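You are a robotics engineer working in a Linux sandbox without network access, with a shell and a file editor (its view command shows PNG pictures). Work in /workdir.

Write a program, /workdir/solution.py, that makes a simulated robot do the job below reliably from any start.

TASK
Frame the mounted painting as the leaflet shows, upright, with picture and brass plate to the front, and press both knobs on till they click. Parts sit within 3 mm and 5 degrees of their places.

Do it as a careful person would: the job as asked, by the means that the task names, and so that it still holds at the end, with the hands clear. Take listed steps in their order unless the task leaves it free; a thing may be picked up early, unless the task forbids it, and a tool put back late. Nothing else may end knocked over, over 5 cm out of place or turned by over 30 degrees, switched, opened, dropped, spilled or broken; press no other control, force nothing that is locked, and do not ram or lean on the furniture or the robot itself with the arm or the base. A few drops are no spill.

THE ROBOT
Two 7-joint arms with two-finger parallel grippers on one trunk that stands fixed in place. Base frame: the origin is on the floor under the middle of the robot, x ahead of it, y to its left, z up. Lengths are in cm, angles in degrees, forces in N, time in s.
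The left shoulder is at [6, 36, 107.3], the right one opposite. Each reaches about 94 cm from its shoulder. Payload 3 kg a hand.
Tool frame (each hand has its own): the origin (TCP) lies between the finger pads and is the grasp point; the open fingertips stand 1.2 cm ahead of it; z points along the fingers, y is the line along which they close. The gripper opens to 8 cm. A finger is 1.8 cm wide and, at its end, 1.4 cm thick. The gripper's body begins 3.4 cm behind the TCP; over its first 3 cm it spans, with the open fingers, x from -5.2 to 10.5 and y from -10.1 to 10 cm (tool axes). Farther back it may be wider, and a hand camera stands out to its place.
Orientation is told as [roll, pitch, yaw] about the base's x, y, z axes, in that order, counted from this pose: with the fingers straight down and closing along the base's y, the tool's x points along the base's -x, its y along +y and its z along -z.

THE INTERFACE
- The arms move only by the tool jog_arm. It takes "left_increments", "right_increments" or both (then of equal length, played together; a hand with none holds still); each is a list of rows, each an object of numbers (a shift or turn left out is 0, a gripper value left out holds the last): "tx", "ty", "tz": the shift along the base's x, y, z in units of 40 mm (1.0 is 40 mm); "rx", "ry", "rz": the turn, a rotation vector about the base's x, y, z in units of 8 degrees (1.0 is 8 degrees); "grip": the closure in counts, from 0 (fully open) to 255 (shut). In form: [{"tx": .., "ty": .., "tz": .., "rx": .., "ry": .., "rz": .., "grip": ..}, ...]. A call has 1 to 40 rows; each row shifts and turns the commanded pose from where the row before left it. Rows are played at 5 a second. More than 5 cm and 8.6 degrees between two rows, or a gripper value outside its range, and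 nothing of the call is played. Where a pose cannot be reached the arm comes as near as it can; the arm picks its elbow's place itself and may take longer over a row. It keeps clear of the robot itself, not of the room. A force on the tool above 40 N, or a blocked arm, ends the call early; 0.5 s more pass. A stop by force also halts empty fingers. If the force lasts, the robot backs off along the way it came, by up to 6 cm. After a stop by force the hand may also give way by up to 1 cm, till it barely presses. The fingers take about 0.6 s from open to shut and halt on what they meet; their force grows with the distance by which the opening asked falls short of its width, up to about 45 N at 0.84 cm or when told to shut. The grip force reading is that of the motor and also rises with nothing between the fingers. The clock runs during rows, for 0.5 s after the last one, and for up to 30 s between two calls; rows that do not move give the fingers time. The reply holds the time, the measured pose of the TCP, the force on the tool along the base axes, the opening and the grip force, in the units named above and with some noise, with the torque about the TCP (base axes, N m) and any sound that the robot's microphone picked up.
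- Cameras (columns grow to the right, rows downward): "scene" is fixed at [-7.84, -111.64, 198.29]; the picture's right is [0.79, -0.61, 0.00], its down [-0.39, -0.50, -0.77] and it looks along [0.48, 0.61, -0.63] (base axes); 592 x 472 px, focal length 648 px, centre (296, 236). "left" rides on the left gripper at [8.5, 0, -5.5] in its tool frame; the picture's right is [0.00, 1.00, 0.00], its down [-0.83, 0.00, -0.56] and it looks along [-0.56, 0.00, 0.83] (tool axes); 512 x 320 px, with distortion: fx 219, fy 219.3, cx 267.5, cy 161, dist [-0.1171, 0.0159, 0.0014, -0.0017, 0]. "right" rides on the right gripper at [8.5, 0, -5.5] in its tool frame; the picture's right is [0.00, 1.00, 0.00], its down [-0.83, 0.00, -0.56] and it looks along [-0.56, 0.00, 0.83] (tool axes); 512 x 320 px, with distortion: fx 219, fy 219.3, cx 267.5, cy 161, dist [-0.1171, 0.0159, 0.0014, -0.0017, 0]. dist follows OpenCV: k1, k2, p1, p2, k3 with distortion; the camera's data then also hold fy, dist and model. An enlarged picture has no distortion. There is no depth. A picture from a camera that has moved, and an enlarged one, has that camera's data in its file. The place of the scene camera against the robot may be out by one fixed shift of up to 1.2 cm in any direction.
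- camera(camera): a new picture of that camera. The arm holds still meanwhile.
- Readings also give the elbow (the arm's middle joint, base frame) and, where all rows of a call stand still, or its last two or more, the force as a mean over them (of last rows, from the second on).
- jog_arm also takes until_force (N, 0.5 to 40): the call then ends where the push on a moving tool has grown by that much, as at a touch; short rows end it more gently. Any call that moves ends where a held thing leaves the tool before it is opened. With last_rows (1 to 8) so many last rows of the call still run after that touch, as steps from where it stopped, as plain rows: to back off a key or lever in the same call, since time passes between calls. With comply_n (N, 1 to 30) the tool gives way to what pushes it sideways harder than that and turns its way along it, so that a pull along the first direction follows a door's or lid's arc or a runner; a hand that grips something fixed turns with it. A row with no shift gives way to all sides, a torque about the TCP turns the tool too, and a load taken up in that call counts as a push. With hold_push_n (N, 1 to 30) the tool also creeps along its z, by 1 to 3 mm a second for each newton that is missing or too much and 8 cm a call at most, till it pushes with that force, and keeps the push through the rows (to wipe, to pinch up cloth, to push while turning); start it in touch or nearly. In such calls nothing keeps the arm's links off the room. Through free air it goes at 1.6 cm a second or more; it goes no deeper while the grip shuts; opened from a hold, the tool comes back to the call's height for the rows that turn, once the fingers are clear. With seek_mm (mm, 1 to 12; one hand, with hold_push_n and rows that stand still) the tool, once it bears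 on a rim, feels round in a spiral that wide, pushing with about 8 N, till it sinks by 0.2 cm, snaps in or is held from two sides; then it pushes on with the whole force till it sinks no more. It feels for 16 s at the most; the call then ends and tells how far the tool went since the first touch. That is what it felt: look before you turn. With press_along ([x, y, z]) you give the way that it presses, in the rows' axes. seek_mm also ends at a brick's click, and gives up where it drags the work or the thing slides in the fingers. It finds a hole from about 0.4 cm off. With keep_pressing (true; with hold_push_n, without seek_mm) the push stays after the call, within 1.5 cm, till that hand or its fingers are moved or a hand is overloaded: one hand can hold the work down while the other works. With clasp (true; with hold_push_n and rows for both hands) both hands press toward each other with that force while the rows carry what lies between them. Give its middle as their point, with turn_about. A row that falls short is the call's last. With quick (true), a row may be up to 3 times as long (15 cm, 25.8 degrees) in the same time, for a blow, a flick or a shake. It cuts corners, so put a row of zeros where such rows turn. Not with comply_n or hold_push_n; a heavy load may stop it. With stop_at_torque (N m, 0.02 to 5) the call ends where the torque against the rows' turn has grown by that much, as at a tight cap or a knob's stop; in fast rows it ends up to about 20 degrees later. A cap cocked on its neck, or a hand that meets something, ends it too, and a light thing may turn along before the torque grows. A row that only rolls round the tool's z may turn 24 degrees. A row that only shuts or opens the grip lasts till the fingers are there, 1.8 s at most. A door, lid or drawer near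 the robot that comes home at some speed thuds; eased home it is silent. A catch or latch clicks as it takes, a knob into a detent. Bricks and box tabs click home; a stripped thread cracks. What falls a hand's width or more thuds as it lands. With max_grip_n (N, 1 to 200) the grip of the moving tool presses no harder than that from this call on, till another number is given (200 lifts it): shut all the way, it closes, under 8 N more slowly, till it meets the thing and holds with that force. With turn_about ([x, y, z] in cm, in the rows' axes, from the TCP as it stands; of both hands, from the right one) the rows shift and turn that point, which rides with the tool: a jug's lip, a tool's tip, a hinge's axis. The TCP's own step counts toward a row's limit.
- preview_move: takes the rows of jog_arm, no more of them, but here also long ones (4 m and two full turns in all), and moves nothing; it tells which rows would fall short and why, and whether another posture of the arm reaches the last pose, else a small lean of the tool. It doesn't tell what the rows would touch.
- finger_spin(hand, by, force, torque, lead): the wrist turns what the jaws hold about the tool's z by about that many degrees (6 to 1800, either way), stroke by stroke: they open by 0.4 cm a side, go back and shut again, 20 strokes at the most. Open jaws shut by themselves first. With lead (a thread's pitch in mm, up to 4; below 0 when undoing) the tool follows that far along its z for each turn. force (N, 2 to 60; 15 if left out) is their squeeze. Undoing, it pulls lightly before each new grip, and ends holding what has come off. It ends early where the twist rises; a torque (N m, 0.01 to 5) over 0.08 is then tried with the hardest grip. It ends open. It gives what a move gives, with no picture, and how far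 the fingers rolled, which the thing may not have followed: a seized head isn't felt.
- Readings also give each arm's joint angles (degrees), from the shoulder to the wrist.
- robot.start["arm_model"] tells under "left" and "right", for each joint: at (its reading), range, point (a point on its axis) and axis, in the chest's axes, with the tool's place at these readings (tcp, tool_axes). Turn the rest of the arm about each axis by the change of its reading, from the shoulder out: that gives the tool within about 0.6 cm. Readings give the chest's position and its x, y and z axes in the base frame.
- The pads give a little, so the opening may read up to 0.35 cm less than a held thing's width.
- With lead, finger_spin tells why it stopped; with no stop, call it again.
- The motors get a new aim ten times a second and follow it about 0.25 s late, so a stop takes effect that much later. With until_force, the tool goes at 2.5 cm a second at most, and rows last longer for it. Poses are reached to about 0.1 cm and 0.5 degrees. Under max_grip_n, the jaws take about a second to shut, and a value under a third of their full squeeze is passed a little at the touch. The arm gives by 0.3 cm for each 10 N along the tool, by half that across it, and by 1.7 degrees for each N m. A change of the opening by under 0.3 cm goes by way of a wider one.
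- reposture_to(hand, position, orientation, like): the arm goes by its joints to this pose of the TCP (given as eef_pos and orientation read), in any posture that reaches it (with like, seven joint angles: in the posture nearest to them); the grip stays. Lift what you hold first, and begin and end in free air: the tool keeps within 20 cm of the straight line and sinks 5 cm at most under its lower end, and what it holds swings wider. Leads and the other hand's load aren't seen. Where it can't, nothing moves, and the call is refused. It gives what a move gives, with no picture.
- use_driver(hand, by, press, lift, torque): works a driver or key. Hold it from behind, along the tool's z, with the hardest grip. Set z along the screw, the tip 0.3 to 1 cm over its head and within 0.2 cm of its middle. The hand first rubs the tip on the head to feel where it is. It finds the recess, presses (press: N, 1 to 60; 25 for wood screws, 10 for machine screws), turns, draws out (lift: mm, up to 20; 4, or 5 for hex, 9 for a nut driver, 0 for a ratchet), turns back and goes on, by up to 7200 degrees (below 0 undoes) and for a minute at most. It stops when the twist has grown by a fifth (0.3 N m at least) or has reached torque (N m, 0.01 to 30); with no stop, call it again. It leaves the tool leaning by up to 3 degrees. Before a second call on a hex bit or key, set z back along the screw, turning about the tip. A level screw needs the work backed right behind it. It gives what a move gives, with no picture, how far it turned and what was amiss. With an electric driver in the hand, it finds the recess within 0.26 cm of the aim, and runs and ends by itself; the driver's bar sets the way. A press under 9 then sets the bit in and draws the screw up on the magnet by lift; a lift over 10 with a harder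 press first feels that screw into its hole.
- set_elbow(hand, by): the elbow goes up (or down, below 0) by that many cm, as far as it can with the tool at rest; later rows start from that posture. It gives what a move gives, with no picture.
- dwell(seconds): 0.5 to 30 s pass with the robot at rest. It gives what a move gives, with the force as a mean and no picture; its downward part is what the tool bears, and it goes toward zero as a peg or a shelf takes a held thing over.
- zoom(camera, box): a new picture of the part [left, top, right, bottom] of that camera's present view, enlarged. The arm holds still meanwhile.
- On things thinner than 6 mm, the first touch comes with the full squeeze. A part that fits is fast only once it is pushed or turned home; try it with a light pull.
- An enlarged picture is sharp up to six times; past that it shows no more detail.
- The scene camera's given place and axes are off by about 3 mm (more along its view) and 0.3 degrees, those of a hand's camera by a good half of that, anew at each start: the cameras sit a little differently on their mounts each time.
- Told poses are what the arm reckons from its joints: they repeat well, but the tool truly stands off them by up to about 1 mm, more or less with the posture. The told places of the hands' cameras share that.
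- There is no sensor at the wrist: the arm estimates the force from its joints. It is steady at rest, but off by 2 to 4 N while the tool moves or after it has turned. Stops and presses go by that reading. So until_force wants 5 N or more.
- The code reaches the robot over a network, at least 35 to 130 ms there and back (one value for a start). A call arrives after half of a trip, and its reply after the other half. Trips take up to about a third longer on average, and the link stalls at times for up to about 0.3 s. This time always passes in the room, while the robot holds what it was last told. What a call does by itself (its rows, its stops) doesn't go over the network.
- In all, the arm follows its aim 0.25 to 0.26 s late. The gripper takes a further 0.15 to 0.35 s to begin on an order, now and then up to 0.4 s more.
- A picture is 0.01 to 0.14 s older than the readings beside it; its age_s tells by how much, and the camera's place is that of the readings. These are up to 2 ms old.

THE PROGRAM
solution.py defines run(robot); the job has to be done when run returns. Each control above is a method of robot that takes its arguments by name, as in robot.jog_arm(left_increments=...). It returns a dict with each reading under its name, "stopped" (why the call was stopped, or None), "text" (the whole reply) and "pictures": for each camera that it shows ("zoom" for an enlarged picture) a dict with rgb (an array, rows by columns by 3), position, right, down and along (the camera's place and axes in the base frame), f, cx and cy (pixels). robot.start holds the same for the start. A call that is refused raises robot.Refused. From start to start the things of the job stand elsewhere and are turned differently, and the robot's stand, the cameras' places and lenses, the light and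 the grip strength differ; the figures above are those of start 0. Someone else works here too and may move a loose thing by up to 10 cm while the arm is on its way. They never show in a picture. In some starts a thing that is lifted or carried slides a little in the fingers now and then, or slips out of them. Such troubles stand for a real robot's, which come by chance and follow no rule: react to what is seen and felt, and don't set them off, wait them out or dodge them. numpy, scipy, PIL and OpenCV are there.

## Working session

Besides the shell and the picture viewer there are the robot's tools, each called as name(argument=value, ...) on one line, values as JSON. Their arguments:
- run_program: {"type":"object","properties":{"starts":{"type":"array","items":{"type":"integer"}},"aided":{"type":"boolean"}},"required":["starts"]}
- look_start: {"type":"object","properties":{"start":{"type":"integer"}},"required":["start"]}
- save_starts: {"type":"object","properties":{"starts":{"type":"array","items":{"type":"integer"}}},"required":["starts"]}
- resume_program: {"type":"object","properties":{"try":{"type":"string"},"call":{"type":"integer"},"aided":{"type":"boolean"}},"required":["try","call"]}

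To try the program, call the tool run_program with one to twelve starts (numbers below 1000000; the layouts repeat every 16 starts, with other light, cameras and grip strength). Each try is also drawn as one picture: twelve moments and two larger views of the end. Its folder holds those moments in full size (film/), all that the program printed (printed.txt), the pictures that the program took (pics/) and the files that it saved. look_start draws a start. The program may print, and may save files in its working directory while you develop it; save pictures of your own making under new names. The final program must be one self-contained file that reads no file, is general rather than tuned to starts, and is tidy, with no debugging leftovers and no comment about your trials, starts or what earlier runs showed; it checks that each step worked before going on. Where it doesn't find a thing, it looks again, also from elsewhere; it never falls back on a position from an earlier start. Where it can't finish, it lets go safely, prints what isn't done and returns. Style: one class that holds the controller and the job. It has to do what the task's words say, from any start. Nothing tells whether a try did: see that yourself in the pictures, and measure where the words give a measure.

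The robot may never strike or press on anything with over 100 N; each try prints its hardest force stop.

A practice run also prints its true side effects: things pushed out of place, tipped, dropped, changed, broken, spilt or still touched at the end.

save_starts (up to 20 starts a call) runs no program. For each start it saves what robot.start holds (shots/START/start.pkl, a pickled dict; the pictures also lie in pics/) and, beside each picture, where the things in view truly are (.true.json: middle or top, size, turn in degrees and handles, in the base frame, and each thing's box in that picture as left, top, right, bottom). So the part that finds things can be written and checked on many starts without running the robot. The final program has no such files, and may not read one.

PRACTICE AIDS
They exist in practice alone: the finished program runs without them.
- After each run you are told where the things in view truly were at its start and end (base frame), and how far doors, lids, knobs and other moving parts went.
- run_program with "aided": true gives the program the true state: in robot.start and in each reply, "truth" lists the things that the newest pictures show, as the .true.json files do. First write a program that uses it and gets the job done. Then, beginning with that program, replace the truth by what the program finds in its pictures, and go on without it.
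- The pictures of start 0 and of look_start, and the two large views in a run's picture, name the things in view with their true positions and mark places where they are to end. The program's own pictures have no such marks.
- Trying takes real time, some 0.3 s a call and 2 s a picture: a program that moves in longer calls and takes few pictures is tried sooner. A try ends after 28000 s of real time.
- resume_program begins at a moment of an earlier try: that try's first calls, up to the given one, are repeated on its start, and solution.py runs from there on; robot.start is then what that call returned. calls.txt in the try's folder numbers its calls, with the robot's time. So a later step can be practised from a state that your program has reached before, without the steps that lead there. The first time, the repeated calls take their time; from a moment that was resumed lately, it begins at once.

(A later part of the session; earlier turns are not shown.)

```bash
cd /workdir/dev; sed -n 1,470p ctl.py
```

```text
# ---------------------------------------------------------------- grasps

def top_grasp(height, yaw, lean=0.0):
    """The tool from above in a part's axes; at yaw +-90 the fingers close along the part's x."""
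    return shift(0, 0, height) @ turn(X, lean) @ turn(Z, yaw) @ DOWN


def seating_grasps(kind):
    """Grasps with which a part can be put in its place, each with a penalty."""
    if kind == "knob":
        return [(top_grasp(1.55, yaw), 0.0) for yaw in range(0, 360, 30)]
    if kind == "rail":
        return [(top_grasp(1.5, yaw), 0.0) for yaw in (90, -90)]
    if kind == "post":
        return [(top_grasp(POST_HEIGHT - 0.8, yaw, lean), abs(lean) / 8) for yaw in (90, -90) for lean in (0, 12, -12)]
    holds = ((2.25 if kind == "mount" else 2.7, 0, 0.0), (1.9, 0, 1.5), (1.9, 12, 3.0), (1.9, -12, 3.0))
    return [(shift(0, y, 0) @ top_grasp(SHEET_HEIGHT - depth, yaw, lean), penalty + abs(y) / 4)
            for y in (0, 3, -3) for yaw in (90, -90) for depth, lean, penalty in holds]


def leaning_grasps(kind):
    """Grasps on a standing knob or a flat rail that keep the hand off what stands beside it."""
    if kind == "knob":
        return [(top_grasp(1.8, yaw) @ turn(Y, lean), 2.0) for yaw in range(0, 360, 30) for lean in (25, -25)]
    if kind == "rail":
        return [(shift(0, y, 0) @ top_grasp(1.7, yaw, lean), 1.5 + abs(y) / 4 + abs(lean) / 20)
                for y in (0, 4, -4) for yaw in (90, -90) for lean in (0, 20, -20)]
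    return []


def side_grasps(kind):
    """Grasps that leave the top of a part free for the other hand."""
    if kind == "post":
        return [(shift(0, 0, z) @ turn(Z, face) @ top_grasp(0, yaw, 90 + lean)
                 @ shift(0, 0, -abs(lean) / 75 if face % 180 else -0.45), abs(z - 8.5) / 4 + abs(lean) / 25)
                for z in (1.5, 3.5, 5.5, 7, 8.5, 10.5, 12.5) for face in (0, 90, 180, 270)
                for yaw in (90, -90) for lean in (0, 15, -15, 30, -30)]
    if kind == "rail":
        return [(shift(0, y, RAIL_HEIGHT / 2) @ turn(Y, face) @ top_grasp(0.8, yaw), 0.0)
                for y in (7.8, -7.8) for face in (90, -90) for yaw in (90, -90)]
    if kind in GROOVE_X:
        return [(shift(0, side * (SHEET_WIDTH / 2 - 1.4), 0) @ top_grasp(z, yaw, -side * lean), abs(z - 9) / 8)
                for side in (1, -1) for z in (6, 9, 12, 15) for yaw in (90, -90) for lean in (30, 45, 60, 75, 90)]
    return []


def edge_grasps():
    """Grasps square on any of a sheet's four edges, the fingertips reaching LIP over it."""
    sides = [(0, SHEET_HEIGHT, SHEET_WIDTH), (90, SHEET_WIDTH, SHEET_HEIGHT)]
    return [(SHEET_MIDDLE @ turn(X, side + end) @ shift(0, along, 0) @ top_grasp(across / 2 + FINGERTIP - LIP, yaw),
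             abs(along) / 4 + side / 90) for side, across, length in sides for end in (0, 180)
            for along in np.linspace(1.2 - length / 2, length / 2 - 1.2, 9) for yaw in (90, -90)]


def scooping_route(pose, grasp, skew):
    """The tool's poses that come askew to a fallen sheet's edge, one finger under it, and raise it about the far edge."""
    square = pose @ grasp
    far = apply(square, (0, 0, 2 * (inverse(grasp) @ SHEET_MIDDLE)[2, 3] - FINGERTIP + LIP))
    skew *= 1 if square[2, 1] > 0 else -1
    way = [about(far, turn(square[:3, 0], share * skew)) @ square @ shift(0, 0, FINGERTIP - LIP / 2) @ turn(X, (1 - share) * skew)
           @ shift(0, 0, LIP / 2 * np.cos(np.radians((1 - share) * skew)) - FINGERTIP) for share in np.linspace(0, 1, 4)]
    return [way[0] @ shift(0, 0, -back) for back in (6.5, 3.2)] + way, [shift(0, 0, 4) @ way[-1]]


def knob_grasps(knob, yaws, ways):
    """Grasps on a knob however it rests. ways: how far off and above its middle, lean, roll and penalty."""
    return [(inverse(knob.pose) @ placed(*middle_of(knob), yaw) @ shift(off, 0, above) @ turn(Y, lean)
             @ turn(Z, roll) @ DOWN, penalty) for yaw in yaws for off, above, lean, roll, penalty in ways]


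def tumbling_grasps(knob):
    """Leaning grasps on a fallen knob, such that leaning the other way turns its head up."""
    head = knob.pose[:3, 2]
    yaws = range(0, 360, 30) if head[2] < -0.85 else [np.degrees(np.arctan2(head[1], head[0]))]
    return knob_grasps(knob, yaws, [(0.5, 0.76, 24, 180, 0), (0.55, 0.85, 48, 0, 0)])


def rescuing_grasps(knob):
    """Grasps that only serve to bring a knob from a tight place to where there is room."""
    head = knob.pose[:3, 2]
    yaws = np.degrees(np.arctan2(head[1], head[0])) + (np.arange(0, 360, 15) if abs(head[2]) > 0.85 else np.array(
        [side + off for side in range(0, 360, 90) for off in (0, 12, -12)]))
    ways = ((0, 0.5, 0, 6), (0.2, 0.7, 25, 8), (0.35, 0.7, 45, 9), (0.3, 0.6, 65, 10), (0.65, 0.65, 45, 12), (0.65, 0.6, 65, 13))
    return [(grasp, penalty + 5 * abs(grasp[2, 1])) for roll in (0, 180)
            for grasp, penalty in knob_grasps(knob, yaws, [(*way[:3], roll, way[3]) for way in ways])]


def knob_attitudes(pose, grasp):
    """Ways to tip a held knob for putting it down: best so that it stands, else so that it lies."""
    tipped = [pose @ grasp @ turn(Y, angle) @ inverse(grasp) for angle in (0, 24, -24, 48, -48, 72, -72)]
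    return sorted([pose for pose in tipped if (pose @ grasp)[2, 2] < -0.6],
                  key=lambda pose: round(-pose[2, 2] if pose[2, 2] > STANDS else abs(pose[2, 2]), 2))[:4]


def approaches(part):
    """How the open fingers may come to a part: twist, tilt, spare opening, and the risk in that."""
    kind = part.kind
    if is_fallen_sheet(part):
        return [(0, skew, 2.8, (skew / 30) ** 2) for skew in (0, 20, 35, 43, 50, 56)]
    if kind in GROOVE_X:
        return [(0, tilt, 3.0 if tilt < 24 else 4.0 if tilt < 36 else 4.6, tilt / 12) for tilt in range(0, 43, 6)]
    twists, tilts = (0,) if kind == "knob" else (0, 12, -12), (0,) if kind == "rail" else (0, 10, -10)
    return [(twist, tilt, spare, abs(twist) / 8 + abs(tilt) / 4 + 0.8 * (spare < 2))
            for twist in twists for tilt in tilts for spare in (1.0, 2.0)]


def sliding_way(start, end, lag=1.0):
    """Poses that take a sheet with its block across the table: it turns, slides face first and turns again.

    Raised a little in its slot, the sheet doesn't rock the block. As the block lags, it goes too far and back.
    """
    step, spin = difference(start, end)
    swing, far = 0.0, step
    if np.linalg.norm(step) > 0.8:
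        swing = (np.degrees(np.arctan2(step[1], step[0])) - yaw_of(start) - spin[2] / 2 + 90) % 180 - 90 + spin[2] / 2
        far = step + lag * unit(step)
    way = [start @ turn(Z, share * swing) for share in (0, 0.5, 1)]
    way += [shift(offset) @ way[-1] for offset in (step / 2, far, step)] + [end]
    return [shift(0, 0, 0.6) @ pose for pose in way] + [end]


def grasp_width(kind, grasp):
    return 2.2 if kind == "knob" else 2 * float(np.abs(grasp[:3, 1]) @ SHAPES[kind].boxes[0][1])


def pinched(kind, grasp):
    """The grasp after the flat pads have squared and centred the part."""
    axis = unit(grasp[:3, 1] * [1, 1, 0]) if kind == "knob" and abs(grasp[2, 1]) < 0.9 else np.round(grasp[:3, 1])
    exact = shift(grasp[:3, 3] - axis * (axis @ (grasp[:3, 3] - SHAPES[kind].boxes[0][0][:3, 3])))
    exact[:3, :3] = Rotation.align_vectors([axis], [grasp[:3, 1]])[0].as_matrix() @ grasp[:3, :3]
    return squared(exact)


def leaving_room(kind, grasps, others):
    """Those of the grasps beside which a second hand can take the part with one of the others."""
    def hand(grasp):
        return moved(grasp, PALM + finger_boxes(grasp_width(kind, grasp) + 2.5))

    if not others:
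        return []
    second = np.array([stacked(hand(other))[0] for other, _ in others])
    halves = stacked(hand(others[0][0]))[1]
    return [(grasp, penalty) for grasp, penalty in grasps if clearance(second, halves, hand(grasp)).max() > 2.0]


def joint_line(a, b, spacing=2.5):
    """Postures on the straight line from a to b, between which no point of the arm moves more than the spacing."""
    return np.linspace(a, b, int(np.abs(b - a) @ JOINT_LEVER / spacing) + 2)


REST = {hand: placed(46, 40 * SIDE[hand], 120) @ DOWN for hand in HANDS}
JOINT_LEVER = np.radians([75, 75, 45, 55, 25, 35, 15])
ON_TABLE = np.array([0.5, 0.5, 0, 0, 0, 4])
FALLEN = np.array([0.5, 0.5, 0.05, 5, 5, 15])
PROPPED = np.array([0.5, 0.5, 0.5, 5, 5, 4])
IN_SLOT = np.array([0.5, 0.5, 0, 0, 1, 4])
BETWEEN_PADS = np.array([0.5, 0.01, 0.5, 0.03, 4, 0.03])
IN_SOCKET = np.array([0.03, 0.03, 0, 2, 0.2, 1.5])
MOVABLE = ("post", "rail", "knob", *GROOVE_X)
STANDING = np.array([0.2, 0.2, 0.05, 0.1, 0.1, 1])
SEATED = np.array([0.03, 0.03, 0.5, 0.1, 0.1, 0.1])
PUSH = {"post": 22, "rail": 14, "knob": 32}
STANDS = 0.88
ARM_SLACK = 0.12
LIP = 2.1
SAG = 2.5  # room left under a carried sheet, which may slide in the fingers


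class Framer:
    """Controls the robot and does the job. A step that goes wrong raises RuntimeError."""

    def __init__(self, robot):
        self.robot, self.reading = robot, robot.start
        self.chain = {hand: arm_chain(robot.start, hand) for hand in HANDS}
        self.lens = {hand: robot.start["pictures"][hand] for hand in HANDS}
        self.mount = {hand: camera_mount(robot.start, hand) for hand in HANDS}
        self.table_low, self.table_high = np.array([54.0, -95, 70]), np.array([125.0, 43, 75])
        self.table_tint = {}
        self.parts, self.unknown, self.site = [], [], None
        self.bound, self.facing = {}, {}
        self.random = np.random.default_rng(0)
        self.clicked, self.variety, self.trouble, self.faults = False, 0.0, None, []

    # ------------------------------------------------------------ state

    def send(self, control, **arguments):
        reply = getattr(self.robot, control)(**arguments)
        if "left_eef_pos" in reply:
            self.reading = reply
            self.clicked |= bool(re.search("heard:.*(snap|click)", reply["text"]))
            for part in self.parts:
                if part.holder:
                    part.pose = self.tool(part.holder) @ part.in_hand
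        return reply

    def tool(self, hand):
        return tool_pose(self.reading[f"{hand}_eef_pos"], self.reading[f"{hand}_orientation"])

    def angles(self, hand):
        return np.array(self.reading[f"{hand}_joint angles"])

    def opening(self, hand):
        return self.reading[f"{hand}_grip_width"]

    def load(self, hand):
        return next((part for part in self.parts if part.holder == hand), None)

    def held(self):
        return [part for part in self.parts if part.holder]

    def all_of(self, *kinds):
        return [part for part in self.parts if part.kind in kinds]

    def but(self, group):
        return [part for part in self.parts if not any(part is member for member in group)]

    @property
    def plinth(self):
        return self.all_of("plinth")[0]

    @property
    def frame(self):
        return [self.plinth] + [part for part in self.parts if part.seat is not None]

    def hand_boxes(self, hand, opening=None, loaded=True):
        """The boxes of a hand, and of what it holds, in the tool's axes."""
        boxes = PALM + finger_boxes(self.opening(hand) if opening is None else opening)
        part = self.load(hand)
        return boxes + moved(part.in_hand, SHAPES[part.kind].boxes) if part and loaded else boxes

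    def whole_arm(self, hand, angles=None, opening=None):
        angles = self.angles(hand) if angles is None else angles
        poses, halves = arm_boxes(self.chain[hand], angles, self.hand_boxes(hand, opening, loaded=False))
        return list(zip(poses[0], halves))

    def obstacles(self, hand, ignore=(), other_arm=True):
        parts = [part for part in self.but(ignore) if part.holder != hand]
        fixed = [box(self.table_low, self.table_high), SHOULDER[OTHER[hand]]] + TRUNK + self.unknown
        return fixed + boxes_of(parts) + (self.whole_arm(OTHER[hand]) if other_arm else [])

    def check_loads(self):
        for hand in HANDS:
            part = self.load(hand)
            if part and self.opening(hand) < 0.2 * part.width:
                part.holder, self.parts = None, self.but([part])
                self.set_opening(hand, 2)
                raise RuntimeError(f"the {part.kind} slipped out of the {hand} hand")

    # ------------------------------------------------------------ planning

    def plans(self, hand, routes, carried, obstacles, penalty=0.0, margin=0.15, most=120):
        """Some of the routes (lists of tool poses) that the arm can follow freely, the cheapest first."""
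        routes = np.array(routes)
        if not len(routes):
            return []
        penalty = self.random.uniform(0, self.variety, len(routes)) + penalty
        flange = routes[:, :, :3, 3] - FLANGE * routes[:, :, :3, 2] - self.chain[hand].points[0]
        along = (flange * routes[:, :, :3, 2]).sum(-1)
        across = np.sqrt(np.maximum((flange ** 2).sum(-1) - along ** 2, 0))
        index = np.nonzero(np.hypot(along, across - WRIST_OFFSET).max(1) < ARM_LENGTH)[0]
        index = index[np.argsort(penalty[index], kind="stable")]
        free = []
        for first in range(0, len(index), most):
            batch = index[first:first + most]
            room = box_clearance(routes[batch].reshape(-1, 4, 4), carried, obstacles)
            free += list(batch[room.reshape(len(batch), -1).min(1) > margin])
            if len(free) >= most or free and first + most >= len(index):
                found, free = self.follow(hand, routes, free, carried, obstacles, penalty, margin), []
                if found:
                    return found
        return []

    def follow(self, hand, routes, index, carried, obstacles, penalty, margin):
        """Works out the arm's postures along the chosen routes, and keeps those in which it is free."""
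        chain = self.chain[hand]
        seeds = [self.angles(hand)] + [np.r_[EASY_POSTURE[:6], roll] for roll in (-140, -45, 50)]
        angles, index, steps = np.tile(seeds, (len(index), 1)), np.repeat(index, len(seeds)), []
        for k in range(routes.shape[1]):
            angles, reached = solve_postures(chain, routes[index, k], angles, *((12, 0.0) if k else ()))
            index, angles, steps = index[reached], angles[reached], [s[reached] for s in steps + [angles]]
            if not len(index):
                return []
        steps = np.stack(steps, 1)
        poses, halves = arm_boxes(chain, steps.reshape(-1, 7), carried)
        links = len(chain.links)
        room = np.minimum(clearance(poses[:, :links], halves[:links], obstacles) - 0.5,
                          clearance(poses[:, links:links + len(PALM)], halves[links:links + len(PALM)], obstacles))
        room = room.reshape(len(index), -1).min(1)
        travel = np.abs(steps[:, -1] - self.angles(hand)).max(1) / 300
        cost = penalty[index] + posture_cost(chain, steps).max(1) + 1.2 * np.maximum(1.5 - room, 0) + travel
        found = {}
        for i in np.argsort(cost):
            if room[i] > margin:
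                found.setdefault(index[i], SimpleNamespace(hand=hand, index=index[i], route=routes[index[i]],
                                                           angles=steps[i], cost=cost[i]))
        return list(found.values())

    def joint_path(self, hand, goal, berth):
        """Postures up to the goal, joined by free straight lines that keep a berth from the other arm; or None."""
        chain, start = self.chain[hand], self.angles(hand)
        carried, obstacles, part = self.hand_boxes(hand), self.obstacles(hand, other_arm=False), self.load(hand)
        other_arm, wanted = self.whole_arm(OTHER[hand]), np.array([1.8, berth])
        if part and part.kind in GROOVE_X:
            carried += moved(shift(0, 0, SAG) @ part.in_hand, SHAPES[part.kind].boxes)

        def room(postures):
            poses, halves = arm_boxes(chain, postures, carried)
            least = clearance(poses, halves, obstacles, 3.0)
            if part:
                least = np.minimum(least, self.brink(self.load_middles(hand, postures)))
            return np.c_[least, clearance(poses, halves, other_arm, berth + 1)]

        def free(postures):
            need = np.minimum(*(least + np.outer(np.abs(postures - end) @ JOINT_LEVER, (0.04, 0.012 * berth))
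                                for least, end in zip(ends, (start, goal))))
            return (room(postures) >= np.minimum(need, wanted)).all(1)

        ends = np.minimum(room(np.array([start, goal])), wanted + 0.2) - 0.15
        path = self.any_path(hand, start, goal, free)
        return self.low_path(hand, [start] + path, free) or path if part and path else path

    def brink(self, points):
        """How far the points lie inside the table's edges."""
        return np.minimum(points[..., :2] - self.table_low[:2], self.table_high[:2] - points[..., :2]).min(-1)

    def load_middles(self, hand, postures):
        chain, part = self.chain[hand], self.load(hand)
        return (forward(chain, postures)[:, 6] @ chain.tool @ part.in_hand @ SHAPES[part.kind].boxes[0][0])[:, :3, 3]

    def low_path(self, hand, corners, free):
        """Reroutes a path over a grid so that the load stays low and off the table's edges; None if that fails."""
        def risk(postures):
            middles = self.load_middles(hand, postures)
            height = middles[:, 2] - self.table_high[2]
            return 0.2 + height / 20 + ((2 + 0.4 * height) / np.maximum(self.brink(middles), 1)) ** 2

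        def cheapest(nodes, reach):
            lengths, risks = np.abs(nodes[:, None] - nodes) @ JOINT_LEVER, risk(nodes)
            costs, checked = np.where(lengths < reach, 4 + lengths * (risks[:, None] + risks) / 2, 0), set()
            for _ in range(300):
                onward, way = dijkstra(csr_array(costs), indices=len(nodes) - 1, return_predecessors=True)[1], [0]
                while onward[way[-1]] >= 0:
                    way.append(onward[way[-1]])
                fresh = set(zip(way[1:], way)) - checked
                if not fresh:
                    return list(nodes[way]) if len(way) > 1 else None
                for a, b in fresh:
                    line = joint_line(nodes[a], nodes[b])
                    costs[a, b] = costs[b, a] = free(line).all() * (4 + lengths[a, b] * risk(line).mean())
                checked |= fresh
            return None

        chain, seeds = self.chain[hand], joint_line(corners[0], corners[-1], 14)
        tools = forward(chain, seeds)[:, 6] @ chain.tool
        tools[:, :3, 3] = np.linspace(tools[0, :3, 3], tools[-1, :3, 3], len(seeds))
        offsets = np.array([shift(x, 0, z) for x in (-8, -4, 0, 4, 8, 13) for z in (-10, -5, 0, 3, 7, 11, 16, 21)])
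        grid = solve_postures(chain, (offsets @ tools[:, None]).reshape(-1, 4, 4), np.repeat(seeds, len(offsets), 0), 10, 0.0)[0]
        known = np.concatenate([joint_line(a, b, 10)[1:] for a, b in zip(corners, corners[1:])])
        way = cheapest(np.r_[corners[:1], grid[free(grid)], known], 42)
        return way and (cheapest(np.array(way), np.inf) or way)[1:]

    def any_path(self, hand, start, goal, free):
        """A free path, found by growing trees of postures from both ends; or None."""
        def advance(a, b):
            """How far the arm gets on the straight line from posture a to b, and whether it arrives."""
            line = joint_line(a, b)
            blocked = np.nonzero(~free(line))[0]
            return (line[max(blocked[0] - 2, 0)], False) if len(blocked) else (b, True)

        def grow(tree, target):
            branch = min(tree, key=lambda branch: np.linalg.norm((branch[-1] - target) * JOINT_LEVER))
            reached, arrived = advance(branch[-1], target)
            tree.append(branch + [reached])
            return arrived

        if advance(start, goal)[1]:
            return [goal]
        chain = self.chain[hand]
        tools = forward(chain, [start, goal])[:, 6] @ chain.tool
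        lifts = np.array([shift(x, y * SIDE[hand], z) for x, y in ((0, 0), (-6, 0), (0, 15)) for z in (8, 16, 24, 0)])
        raised = solve_postures(chain, (lifts @ tools[:, None]).reshape(-1, 4, 4),
                                np.repeat([start, goal], len(lifts), 0), 15, 0.0)[0].reshape(2, -1, 7)
        trees = [[start]], [[goal]]
        for k in range(500):
            this, pick = k % 2, k // 2
            if pick < len(lifts):
                target = raised[this, pick]
            else:
                share, (a, b) = self.random.uniform(), self.random.integers(len(lifts), size=2)
                target = raised[0, a] * share + raised[1, b] * (1 - share)
                target += self.random.normal(0, [7, 7, 7, 7, 14, 14, 20]) * (1 + k / 150)
            grow(trees[this], np.clip(target, chain.limits[:, 0] + 9, chain.limits[:, 1] - 9))
            if grow(trees[1 - this], trees[this][-1][-1]):
                corners, path = trees[0][-1] + trees[1][-1][-2::-1], [start]
                while len(corners) > 1:
                    corners = corners[next((i for i in range(len(corners) - 1, 1, -1) if advance(corners[0], corners[i])[1]), 1):]
                    path.append(corners[0])
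                return path[1:]
        return None

    # ------------------------------------------------------------ moving

    def travel(self, hand, goal):
        """Brings an arm through free air into a posture, by another way if the robot halts it on the first."""
        for berth in (6, 10, 2):
            path = self.joint_path(hand, goal, berth) if np.abs(goal - self.angles(hand)).max() > 1 else []
            if path is not None and all(self.swing(hand, a, b) for a, b in zip([self.angles(hand)] + path, path)):
                return
        raise RuntimeError(f"the {hand} arm finds no free way")

    def swing(self, hand, start, end):
        """Moves an arm along a straight line of postures, and tells whether it got to the end."""
        chain = self.chain[hand]
        pieces = int((np.abs(end - start) / [40, 30, 40, 40, 60, 50, 90]).max()) + 1
        for angles in np.linspace(start, end, pieces + 1)[1:]:
            way = forward(chain, np.linspace(self.angles(hand), angles, 5)[1:])[:, 6] @ chain.tool
            turns = Rotation.from_matrix((way[-1] @ inverse(DOWN))[:3, :3]).as_euler("xyz", degrees=True)
            try:
                reply = self.send("reposture_to", hand=hand, position=way[-1][:3, 3].tolist(),
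                                  orientation=turns.tolist(), like=angles.tolist())
            except self.robot.Refused:
                reply = self.glide(hand, *way)
            self.check_loads()
            if reply["stopped"]:
                raise RuntimeError(f"the {hand} arm was stopped on its way")
            if distance(self.tool(hand), way[-1])[0] > 1.0:
                return False
        return True

    def glide(self, hand, *poses, step=2.0, hold=0, **options):
        """Moves the tool along straight lines through the poses."""
        rows, here = [], self.tool(hand)
        for pose in poses:
            offset, spin = difference(here, pose)
            count = int(max(np.linalg.norm(offset) / step, np.linalg.norm(spin) / min(3 * step, 7))) + 1
            values = np.r_[offset / 4, spin / 8] / count
            rows += [dict(zip(("tx", "ty", "tz", "rx", "ry", "rz"), values.tolist()))] * count
            here = pose
        rows += [{"tx": 0.0}] * hold
        for first in range(0, len(rows), 40):
            reply = self.send("jog_arm", **{f"{hand}_increments": rows[first:first + 40]}, **options)
            if reply["stopped"]:
                break
        self.check_loads()
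        return reply

    def nudge(self, hand, offset, **options):
        return self.glide(hand, shift(np.array(offset, float)) @ self.tool(hand), **options)

    def set_opening(self, hand, width):
        if width == 0 or abs(width - self.opening(hand)) > 0.3:
            self.send("jog_arm", **{f"{hand}_increments": [{"grip": int(round(255 * (1 - min(width, 8) / 8)))}]})

    def settle(self, hand, goal, tip, tolerance=0.03):
        """Moves the tool to the goal and, sinking a little, works off the joints' play at a point in its axes."""
        self.glide(hand, goal, step=1.0, hold=1)
        if distance(self.tool(hand), goal)[1] > 0.45:
            self.glide(hand, goal, hold=1)
        for k in range(7):
            miss = (apply(goal, tip) - apply(self.tool(hand), tip)) * [1, 1, 0]
            if k and np.abs(miss).max() < tolerance:
                break
            self.nudge(hand, 0.7 * miss - (0.04 if k else 0.15) * Z, hold=1)

    def rest(self, hand):
        if self.load(hand) is None and distance(self.tool(hand), REST[hand])[0] > 2:
            self.travel(hand, solve_postures(self.chain[hand], REST[hand][None], [np.r_[EASY_POSTURE[:6], 0]])[0][0])
```

```bash
cd /workdir/dev; sed -n 471,930p ctl.py
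```

```text
    # ------------------------------------------------------------ looking

    def look_at(self, hand, points, toward, reach, spread=20.0, subject=(), extra=()):
        """Brings a hand's camera where it sees the points from about the given direction."""
        centre, toward = points.mean(0), unit(np.array(toward, float))
        across = unit(np.cross(toward, X if abs(toward[0]) < 0.7 else Z))
        blocking = boxes_of([p for p in self.but(subject) if p.kind != "pane"]) + self.whole_arm(OTHER[hand])
        poses, penalty = [], []
        for off, around in [(0, 0)] + list(itertools.product((spread / 2, spread), range(0, 360, 60))):
            way = apply(turn(toward, around) @ turn(across, off), toward)
            for scale in (1.0, 1.25):
                eye = shift(centre + way * reach * scale)
                sideways = unit(np.cross(way, np.cross(across, way)))
                eye[:3, :3] = np.c_[sideways, np.cross(-way, sideways), -way]
                unseen = hidden(eye[:3, 3], points, blocking).mean()
                for roll in range(0, 360, 30):
                    camera = eye @ turn(Z, roll) @ turn(X, -11)
                    local = apply(inverse(camera), points)
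                    spot = local[:, :2] / np.maximum(local[:, 2:], 0.1)
                    outside = ((np.abs(spot[:, 0]) > 1.1) | (spot[:, 1] < -0.72) | (spot[:, 1] > 0.25)).mean()
                    poses.append(camera @ inverse(self.mount[hand]))
                    penalty.append(off / spread + 3 * (scale - 1) + 6 * unseen + 4 * outside + self.random.uniform(0, 0.3))
        found = self.plans(hand, np.array(poses)[:, None], self.hand_boxes(hand, 8), self.obstacles(hand) + list(extra),
                           penalty, margin=2.0, most=150)
        if not found:
            if spread > 50:
                raise RuntimeError(f"the {hand} camera finds no place to look from")
            return self.look_at(hand, points, toward, 1.1 * reach, spread + 16, subject, extra)
        postures = [plan.angles[0] for plan in found]
        gap = clearance(*arm_boxes(self.chain[hand], postures, self.hand_boxes(hand)), self.whole_arm(OTHER[hand]), 10.0)
        self.travel(hand, postures[np.argmin([plan.cost for plan in found] - 0.35 * gap)])
        self.set_opening(hand, 8)

    def photo(self, hand, points=None, border=1.0):
        """An enlarged picture of the points, or of all that the hand's camera sees."""
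        lens = self.lens[hand]
        size = np.array(lens["rgb"].shape[1::-1], float)
        low, high = np.zeros(2), size
        if points is not None:
            local = apply(inverse(self.tool(hand) @ self.mount[hand]), points)
            local[:, 2] = np.maximum(local[:, 2], 0.6 * np.linalg.norm(local[:, :2], axis=1))
            matrix = np.array([[lens["f"], 0, lens["cx"]], [0, lens["f"], lens["cy"]], [0, 0, 1]])
            pixels = cv2.projectPoints(local, np.zeros(3), np.zeros(3), matrix, np.array(lens["dist"], float))[0][:, 0]
            pad = border * lens["f"] / local[:, 2:]
            low, high = np.clip((pixels - pad).min(0), 0, size), np.clip((pixels + pad).max(0), 0, size)
            half = np.maximum((high - low) / 2, size / 12)
            middle = np.clip((low + high) / 2, half, size - half)
            low, high = middle - half, middle + half
        reply = self.send("zoom", camera=hand, box=np.r_[low, high].round().astype(int).tolist())
        robot = moved(self.tool(hand), finger_boxes(self.opening(hand)) + PALM[:2]) + self.whole_arm(OTHER[hand])
        return make_view(hand, reply["pictures"]["zoom"], self.tool(hand) @ self.mount[hand], robot)

    def measure(self, views, bodies, view_slack=0.0, **options):
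        return fit(views, bodies, self.but([part for body in bodies for part in body[0]]), view_slack, **options)

    def group_of(self, part):
        """The parts that stand or lie together with this one."""
        if part.kind == "plinth":
            return [part] + [other for other in self.parts if other.seat is not None]
        return [part] + ([part.block] if part.block else [])

    def body(self, part):
        """A part on the table as a body for fitting."""
        if part.block:
            return self.group_of(part), part.pose, IN_SLOT
        slack = PROPPED if is_propped(part) or part.kind in GROOVE_X else ON_TABLE
        return self.group_of(part), shift(middle_of(part)), FALLEN if part.kind == "knob" and part.pose[2, 2] < 0.9 else slack

    def misfit(self, group, views):
        """The area by which the outline of a group on the table differs from what the pictures show."""
        middle, half = boxes_of([group[0].block or group[0]])[0]
        reach = np.linalg.norm(half) + 2
        spots = lattice(shift(*middle[:2, 3], self.table_high[2]), (reach, reach, 0), 0.4).reshape(-1, 3)
        outside = (np.abs(apply(inverse(middle), spots + 0.6 * Z)) - half).max(1)
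        inner, around = spots[outside < -0.35] + 0.6 * Z, spots[(outside < 1.6) & (self.brink(spots) > 2.2)]
        if not len(inner) or not len(around):
            return 0.0
        wrong = []
        for view in views:
            bare = self.mask(view)
            missing, inside = look_up(view, bare, inner)
            if inside.mean() > 0.3:
                inside &= ~hidden(view.pose[:3, 3], inner, boxes_of(self.all_of(*GROOVE_X)), 0.15)
                clear, shown = look_up(view, bare, around)
                shown &= ~hidden(view.pose[:3, 3], around, boxes_of(self.but(group) + group) + view.robot, 0.45)
                wrong.append(0.16 * (missing[inside].sum() + (1 - clear[shown]).sum()))
        return float(np.median(wrong)) if wrong else 99.0

    def match(self, part, views, reach=1.5, swing=9):
        """Fits a part on the table to the pictures; returns how well it fits, from 0 to 1."""
        group, spot = self.group_of(part), shift(middle_of(part))
        motions = plane_motions(spot, reach, 0.25, swing, 1.5)
        move_group(group, likely_motions(views, group, self.but(group), motions, 0.15)[0])
        share, count = self.measure([copy.copy(view) for view in views], [self.body(part)], ARM_SLACK * (len(views) > 1))[0]
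        return share * min(1, count / 20) / (1 + (self.misfit(group, views) / 1.5) ** 2)

    def match_propped(self, bar, views):
        """Like match, for a post or the rail that may lie with one end, or both, on something else."""
        flat, along, trials = bar.pose, unit(length_of(bar) * [1, 1, 0]), []
        foot = np.r_[middle_of(bar)[:2], self.table_high[2]]
        lifts = [about(foot - 9 * end * along, turn(np.cross(end * along, Z), pitch))
                 for end in (1, -1) for pitch in (5, 11, 18, 26)]
        for lift in lifts + [shift(0, 0, PLINTH_HEIGHT)]:
            bar.pose = lift @ flat
            trials.append((self.match(bar, views, 2.0, 6), bar.pose))
        bar.pose = max(trials, key=lambda trial: trial[0])[1]
        return self.match(bar, views, 0.5, 1.5)

    def ground(self, points):
        """The points moved up or down onto the table, or onto the flat part that lies there."""
        points = np.array(points)
        points[..., 2] = self.table_high[2]
        for part in self.all_of("plinth", "block", "rail"):
            if part.holder is None and not is_propped(part):
                middle, half = boxes_of([part])[0]
                over = (np.abs(apply(inverse(middle), points * [1, 1, 0] + middle[2, 3] * Z)) < half).all(-1)
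                points[..., 2] = np.maximum(points[..., 2], over * (middle[2, 3] + np.abs(middle[2, :3]) @ half))
        return points

    def match_knob(self, knob, views, reach):
        """Like match, for a knob that may stand, lie on its side or rest on its head."""
        spot, trials = shift(self.ground(middle_of(knob))), []
        for (rest, _), step in zip(resting_poses("knob"), (360, 30, 40, 90)):
            for yaw in range(0, 360, step):
                knob.pose = spot @ turn(Z, yaw) @ rest
                move_group([knob], likely_motions(views, [knob], self.but([knob]), plane_motions(spot, reach, 0.2, 0, 1), 0.15)[0])
                share, count = self.measure(views, [self.body(knob)])[0]
                quality = share * min(1, count / 15) / (1 + self.misfit([knob], views) ** 2)
                quality *= min(1, 2 * self.colour_share(views, "brass", lattice(shift(middle_of(knob)), [0.4] * 3, 0.2)))
                trials.append((quality * (1.07 if rest[2, 2] > 0.5 else 1), knob.pose))
                if quality > 0.9 and rest[2, 2] > 0.5:
                    return quality
        quality, knob.pose = max(trials, key=lambda trial: trial[0])
        return quality

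    def refind(self, part, views, reach=1.5):
        """Updates where a part on the table is; raises if the pictures don't show it near there."""
        before = part.pose
        if (self.match_knob if part.kind == "knob" else self.match)(part, views, reach) < 0.4:
            move_group(self.group_of(part), before @ inverse(part.pose))
            part.examined = False
            raise RuntimeError(f"the {part.kind} is not where it was")

    def examine(self, part):
        """Looks closely from two sides at a newly found part, to tell on which of its sides it rests."""
        hand, points = "left" if middle_of(part)[1] > -6 else "right", corners_of(boxes_of([part]))
        self.rest(OTHER[hand])
        views = []
        for side in (1, -1):
            self.look_at(hand, points, (-0.4, 0.6 * side, 1), 19 if part.kind == "knob" else 26, 16, [part])
            views.append(self.photo(hand, points, 3.0))
        if part.kind in BARS:
            self.match_sides(part, views)
        self.refind(part, views)
        if part.kind == "painting":
            self.find_picture(part, views)
        part.examined = True

    def match_sides(self, bar, views):
        """Tries a post or the rail on each of its sides and either way round, and keeps what fits best."""
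        along, trials = length_of(bar), [(self.match(bar, views) - 0.1, bar.pose)]
        heading = np.degrees(np.arctan2(along[1], along[0])) + 90 * (bar.kind == "rail")
        spot = placed(*middle_of(bar)[:2], self.table_high[2], heading)
        for match in (self.match, self.match_propped):
            for rest, _ in resting_poses(bar.kind):
                bar.pose = spot @ rest
                trials.append((match(bar, views) - 0.1 * is_propped(bar), bar.pose))
            quality, bar.pose = max(trials, key=lambda trial: trial[0])
            if quality > 0.8:
                break

    def still_there(self, part, hand):
        """Whether a hand's camera, from where it is, shows a part's edges where they should be."""
        group, before = self.group_of(part), part.pose
        share, count = self.measure([self.photo(hand, corners_of(boxes_of(group)), 1.5)], [self.body(part)])[0]
        move_group(group, before @ inverse(part.pose))
        return share > 0.45 or count < 15

    def calibrate(self, hand):
        """Finds how a hand's camera really sits, from where it shows the open fingers' pads."""
        self.set_opening(hand, 8)
        for _ in range(2):
            tool = self.tool(hand)
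            pads = new_part("open pads", tool)
            view = self.photo(hand, apply(tool, SHAPES[pads.kind].edges[:, :3]), 1.4)
            view.robot = []
            shifts = np.array([shift(*step) for step in itertools.product(np.arange(-0.7, 0.75, 0.1), repeat=3)])
            move_group([pads], likely_motions([view], [pads], [], shifts, 0.08)[0])
            if self.measure([view], [([pads], view.pose, np.array([0.3, 0.3, 0.3, 0, 0, 0.1]))])[0][0] > 0.75:
                self.mount[hand] = inverse(pads.pose) @ view.pose
                return
            self.nudge(hand, 8 * Z + 8 * SIDE[hand] * Y)

    def best_fit(self, part, views, motions, frame, slack, count=8):
        """Fits a part from where it is and from the likeliest of the motions, and keeps the best fit."""
        start, trials = part.pose, []
        for motion in [np.eye(4)] + likely_motions(views, [part], self.but([part]), motions, 0.15, count):
            part.pose = motion @ start
            share, points = self.measure(views, [([part], frame, slack)])[0]
            trials.append((share * min(1, points / 15) + (0 if trials else 0.08), part.pose))
        quality, part.pose = max(trials, key=lambda trial: trial[0])
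        return quality

    def inspect_load(self, part, views, reach=2.7):
        """Measures how a held part sits between the fingers; a post is also tried end for end."""
        tool = self.tool(part.holder)
        part.pose = tool @ inverse(pinched(part.kind, inverse(part.in_hand)))
        motions = plane_motions(tool @ turn(X, 90), min(reach, 0.9) if part.kind == "knob" else reach, 0.3, 24, 1.0)
        reversed_pose = about(middle_of(part), turn(tool[:3, 1], 180)) @ part.pose
        quality = self.best_fit(part, views, motions, tool, BETWEEN_PADS)
        if part.kind == "post" and abs(part.pose[:3, 2] @ tool[:3, 2]) < 0.9:
            fitted, part.pose = part.pose, reversed_pose
            other = self.best_fit(part, views, motions, tool, BETWEEN_PADS)
            quality, part.pose = (other, part.pose) if other > max(quality + 0.1, 0.75) else (quality, fitted)
        if quality > 0.45:
            part.in_hand = squared(inverse(tool) @ part.pose)
        part.pose = tool @ part.in_hand
        return quality > 0.45

    def ribbing(self, post, hand):
        """How strongly the side of a post that faces a hand's camera is striped like its grooves."""
        side = np.sign(apply(inverse(post.pose), (self.tool(hand) @ self.mount[hand])[:3, 3])[1])
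        face = apply(post.pose, GROOVED_FACE * [1, side, 1])
        view = self.photo(hand, face.reshape(-1, 3))
        pixels = project(view, face)
        covered = hidden(view.pose[:3, 3], face.reshape(-1, 3), view.robot, 0.3).reshape(face.shape[:2])
        shown = (in_picture(view, pixels) & ~covered).all(0)
        if shown.sum() < 5:
            raise RuntimeError("the post's side can't be seen")
        across = GROOVED_FACE[:, 0, 0]
        profile = np.log(sample(view.rgb.sum(-1).astype(np.float32) + 20, pixels)[:, shown]).mean(1)
        profile = (profile - np.polyval(np.polyfit(across, profile, 2), across)) * np.hanning(len(across))
        return side, 4 * abs((profile * np.exp(2j * np.pi * across / 0.66)).mean())

    def find_grooves(self, post, hand):
        side, strength = self.ribbing(post, hand)
        if (strength > 0.08) != (side > 0):
            post.pose, post.in_hand = post.pose @ turn(Z, 180), post.in_hand @ turn(Z, 180)

    def find_picture(self, painting, views):
        """Tells the painting's front, and which way is up, by where the bouquet's leaves show."""
        flip = max(SHEET_FLIPS, key=lambda flip: max(self.shares(views, "leaves", painting.pose @ flip, LEAVES), default=0.03))
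        painting.pose = painting.pose @ flip
        if painting.holder:
            painting.in_hand = painting.in_hand @ flip

    # ------------------------------------------------------------ taking and giving

    def close_on(self, hand, part, grasp):
        """Shuts the fingers on a part and tells whether they hold something of its width."""
        self.set_opening(hand, 0)
        width = grasp_width(part.kind, grasp)
        return max(0.3 * width, width - 0.45) < self.opening(hand) < width + 0.25

    def take_hold(self, hand, part):
        part.holder, part.width = hand, self.opening(hand)
        part.in_hand = inverse(pinched(part.kind, inverse(part.pose) @ self.tool(hand)))
        part.pose = self.tool(hand) @ part.in_hand

    def pick_route(self, hand, part, grasp, twist, tilt):
        """The tool's poses up to where the fingers shut, and those that follow.

        Fingers that come twisted or tilted against a part square it as they shut. A sheet beyond
        the reach of an upright hand is hooked by its top edge and leaned over, block and all.
        """
        square = part.pose @ grasp
        if is_fallen_sheet(part):
            return scooping_route(part.pose, grasp, tilt)
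        if not part.block:
            spin = turn(Z, twist) @ turn(np.cross(square[:3, 1], Z), tilt)
            tool = shift(0, 0, 0.02 * abs(tilt)) @ about(square[:3, 3], spin) @ square
            return [tool @ shift(0, 0, -6.5), tool @ shift(0, 0, -3.2), tool], [shift(0, 0, 5) @ tool]
        near = np.sign(part.pose[:3, 0] @ (self.chain[hand].points[0] - part.pose[:3, 3]))
        coming = []
        for share in (0, 0.5, 1):
            pose = part.pose @ about((3 * near, 0, -SLOT_FLOOR), turn(Y, near * share * 0.55 * tilt))
            skew = (1 - share) * tilt
            centring = np.tan(np.radians(near * skew)) * (SHEET_HEIGHT + 1.2 - grasp[2, 3]) / 2
            coming.append(pose @ about(SHEET_HEIGHT * Z, turn(Y, near * skew)) @ shift(centring) @ grasp)
        way = sliding_way(pose, self.bound[part.kind]) if part.kind in self.bound else [pose]
        going = [pose @ grasp for pose in way + [way[-1] @ shift(0, 0, 4.5)]]
        return [coming[0] @ shift(0, 0, -back) for back in (6.4, 3.2)] + coming, going

    def pick_plan(self, part, choices, extra=(), ignore=()):
        """The best way to take a part, or None. choices: for each hand, its grasps with their penalties."""
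        found = []
        for hand, grasps in choices.items():
            obstacles = self.obstacles(hand, list(ignore) + [part] * (part.kind in GROOVE_X), other_arm=False) + list(extra)
            alike = {}
            for grasp, penalty in grasps:
                tool = part.pose @ grasp
                if tool[2, 2] < 0.05 and (abs(tool[2, 1]) < 0.2 or is_fallen_sheet(part)):
                    for twist, tilt, spare, risk in approaches(part)[:1 if part.kind in self.bound else None]:
                        opening = round(grasp_width(part.kind, grasp), 1) + spare
                        alike.setdefault(opening, []).append(((grasp, twist, tilt), penalty + risk))
            for opening, options in alike.items():
                routes = [sum(self.pick_route(hand, part, *option[0]), [])[::-1] for option in options]
                for plan in self.plans(hand, routes, self.hand_boxes(hand, opening), obstacles,
                                       [option[1] for option in options])[:1]:
                    plan.approach, plan.opening = options[plan.index][0], opening
                    found.append(plan)
        return min(found, key=lambda plan: plan.cost, default=None)

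    def make_way(self, part, choices, waiting=()):
        """A plan for taking a part; what would be in the arm's way is first moved aside."""
        plan = self.pick_plan(part, choices)
        movable = [other for other in self.loose() if other.kind in MOVABLE and not any(other is p for p in (part, *waiting))]
        free = self.pick_plan(part, choices, ignore=[member for other in movable for member in self.group_of(other)])
        if free and (plan is None or plan.cost > free.cost + (8 if part.kind == "knob" else 2.5)):
            swept = [b for angles in free.angles for b in self.whole_arm(free.hand, angles, free.opening)]
            for other in movable:
                if box_clearance([np.eye(4)], boxes_of(self.group_of(other)), swept)[0] < 1.0:
                    if other.block:
                        self.slide_aside(other, swept + self.frame_room())
                    else:
                        self.park(other, swept, (part, *waiting))
            plan = self.pick_plan(part, choices)
        return plan

    def grip(self, part, plan):
        """Shuts the fingers on a part on the table or in its block; returns the pose that lifts it."""
        if plan is None:
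            raise RuntimeError(f"no hand can get at the {part.kind}")
        hand, grasp, block = plan.hand, plan.approach[0], part.block
        self.rest(OTHER[hand])
        self.set_opening(hand, plan.opening)
        self.travel(hand, plan.angles[-1])
        expected = part.pose
        self.refind(part, [self.photo(hand, corners_of(boxes_of(self.group_of(part))), 2.5)])
        if part.kind == "knob":
            head, before = part.pose[:3, 2], expected[:3, 2]
            swing = np.degrees(np.arctan2(np.cross(before, head)[2], before[:2] @ head[:2])) * (abs(before[2]) < 0.85)
            if head @ before > 0.85:
                part.pose = placed(*middle_of(part), swing) @ shift(-apply(expected, KNOB_HEIGHT / 2 * Z)) @ expected
        if distance(part.pose, expected)[1] > 31:
            part.examined = False
            raise RuntimeError(f"the {part.kind} doesn't lie as it seemed to")
        coming, going = self.pick_route(hand, part, *plan.approach)
        self.glide(hand, coming[0])
        blocked = self.glide(hand, *coming[1:3], step=0.5, until_force=9)["stopped"] or not self.still_there(part, hand)
        if not blocked and plan.approach[2] and block:
            blocked = self.glide(hand, *coming[3:], step=0.5, until_force=9)["stopped"]
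        elif not blocked and is_fallen_sheet(part):
            self.set_opening(hand, 0)
            blocked = self.glide(hand, *coming[3:], step=0.5)["stopped"]
        if blocked or not self.close_on(hand, part, grasp):
            self.set_opening(hand, plan.opening)
            self.glide(hand, *[pose for pose in coming[2::-1] if pose[2, 3] > self.tool(hand)[2, 3] - 1], step=0.8)
            part.examined = False
            raise RuntimeError(f"the fingers missed the {part.kind}")
        before, part.pose = part.pose, coming[-1] @ inverse(grasp)
        self.take_hold(hand, part)
        part.origin = part.pose
        if part.kind in self.bound:
            self.glide(hand, *going[:-1], step=0.8)
            block.pose = self.bound.pop(part.kind) @ inverse(before) @ block.pose
        return going[-1]

    def pick(self, part, plan):
        lifted = self.grip(part, plan)
        part.block = None
        self.glide(plan.hand, lifted, step=0.6)

    def let_go(self, hand, spare=1.6, back=5.0):
        part = self.load(hand)
        if part:
            part.holder = None
        self.set_opening(hand, self.opening(hand) + spare)
        self.glide(hand, self.tool(hand) @ shift(0, 0, -back))

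    def hand_over(self, part, grasps):
        """Passes a held part to the other hand, which takes it with one of the grasps."""
        giver, taker = part.holder, OTHER[part.holder]
        is_post = part.kind == "post"
        for _ in range(3):
            self.meet(part, grasps)
            facing = self.tool(giver)[:3, 1]
            facing = facing * np.sign(facing @ (self.chain[taker].points[0] - middle_of(part)))
            if is_post and abs(part.in_hand[1, 1]) < 0.7:
                facing = self.tool(giver)[:3, 2]
            points = corners_of(boxes_of([part]))
            self.look_at(taker, points, facing + 0.6 * Z + 0.3 * SIDE[taker] * Y, 28, 35, [part])
            if self.inspect_load(part, [self.photo(taker, points, 3.0)]):
                break
        else:
            raise RuntimeError(f"the {part.kind} can't be made out in the {giver} hand")
        if is_post:
            self.find_grooves(part, taker)
        opening = grasp_width(part.kind, grasps[0][0]) + 2.5
        found = self.taking_plans(part, [part.pose], grasps, opening, self.whole_arm(giver))
        if not found:
            self.rest(taker)
            self.meet(part, grasps)
            found = self.taking_plans(part, [part.pose], grasps, opening, self.whole_arm(giver))
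        if not found:
            raise RuntimeError(f"the {taker} hand can't get at the {part.kind}")
        grasp = grasps[found[0].index][0]
        self.set_opening(taker, opening)
        self.travel(taker, found[0].angles[-1])
        self.inspect_load(part, [self.photo(taker, corners_of(boxes_of([part])), 2.0)])
        goal = part.pose @ grasp
        self.glide(taker, goal @ shift(0, 0, -3.0))
        blocked = self.glide(taker, goal, step=0.5, until_force=9)["stopped"]
        if blocked or not self.close_on(taker, part, grasp):
            self.set_opening(taker, opening)
            self.glide(taker, goal @ shift(0, 0, -6))
            raise RuntimeError(f"the {taker} hand missed the {part.kind}")
        self.take_hold(taker, part)
        self.let_go(giver, 2.5)

    def taking_plans(self, part, poses, grasps, opening, extra=(), penalty=0.0):
        taker = OTHER[part.holder]
        routes = [[pose @ grasp @ shift(0, 0, -back) for back in (0, 3, 6.5)] for pose in poses for grasp, _ in grasps]
        penalty = (np.reshape(penalty, (-1, 1)) + [grasp[1] for grasp in grasps]).ravel()
        obstacles = self.obstacles(taker, [part], other_arm=False) + list(extra)
        return self.plans(taker, routes, self.hand_boxes(taker, opening), obstacles, penalty, most=200)

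    def meet(self, part, grasps):
        """Holds a part out over the table so that the other hand can take it."""
        giver, taker = part.holder, OTHER[part.holder]
        opening = grasp_width(part.kind, grasps[0][0]) + 2.5
        for count in (400, 1200):
            poses, penalty = [], []
            for _ in range(count):
                x, y, z = self.random.uniform((62, -16, 88), (76, 16, 114))
                lean, pitch, yaw = self.random.uniform((-10, -25, -40), (85, 25, 40))
                poses.append(placed(x, y, z, yaw) @ turn(X, -lean * SIDE[taker]) @ turn(Y, pitch)
                             @ turn(Z, 90 * self.random.integers(4)) @ inverse(SHAPES[part.kind].boxes[0][0]))
                penalty.append((z - 88) / 30 + max(0, 68 - x) / 8)
            tools = np.array(poses) @ inverse(part.in_hand)
            obstacles = self.obstacles(giver, other_arm=False)
            giving = self.plans(giver, np.stack([tools @ shift(0, 0, -5), tools], 1), self.hand_boxes(giver),
                                obstacles, penalty, margin=2.0, most=count // 2)[:60]
            taking = self.taking_plans(part, [poses[plan.index] for plan in giving], grasps, opening,
                                       penalty=[plan.cost for plan in giving]) if giving else []
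            for take in taking:
                give = giving[take.index // len(grasps)]
                arms = self.whole_arm(giver, give.angles[0], 5) + self.whole_arm(giver, give.angles[1])
                if clearance(*arm_boxes(self.chain[taker], take.angles, self.hand_boxes(taker, opening)), arms).min() > 1.2:
                    self.rest(taker)
                    self.travel(giver, give.angles[-1])
                    return
        raise RuntimeError(f"the hands find no way to pass the {part.kind}")

    # ------------------------------------------------------------ making room

    def free_grasps(self, part):
        """For each hand, the grasps with which a part can be moved about the table."""
        if is_fallen_sheet(part):
            grasps = edge_grasps()
        elif part.pose[2, 2] > 0.7:
            grasps = seating_grasps(part.kind) + leaning_grasps(part.kind)
        else:
            grasps = tumbling_grasps(part) if part.kind == "knob" else side_grasps(part.kind)
        return dict.fromkeys(HANDS, grasps + (rescuing_grasps(part) if part.kind == "knob" else []))

    def frame_room(self):
        """The space that the finished frame takes, with room for the hands that work on it."""
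        return moved(self.plinth.pose if self.plinth.home else self.site, [box((-5, -11, -2), (5, 11, 23))])
```

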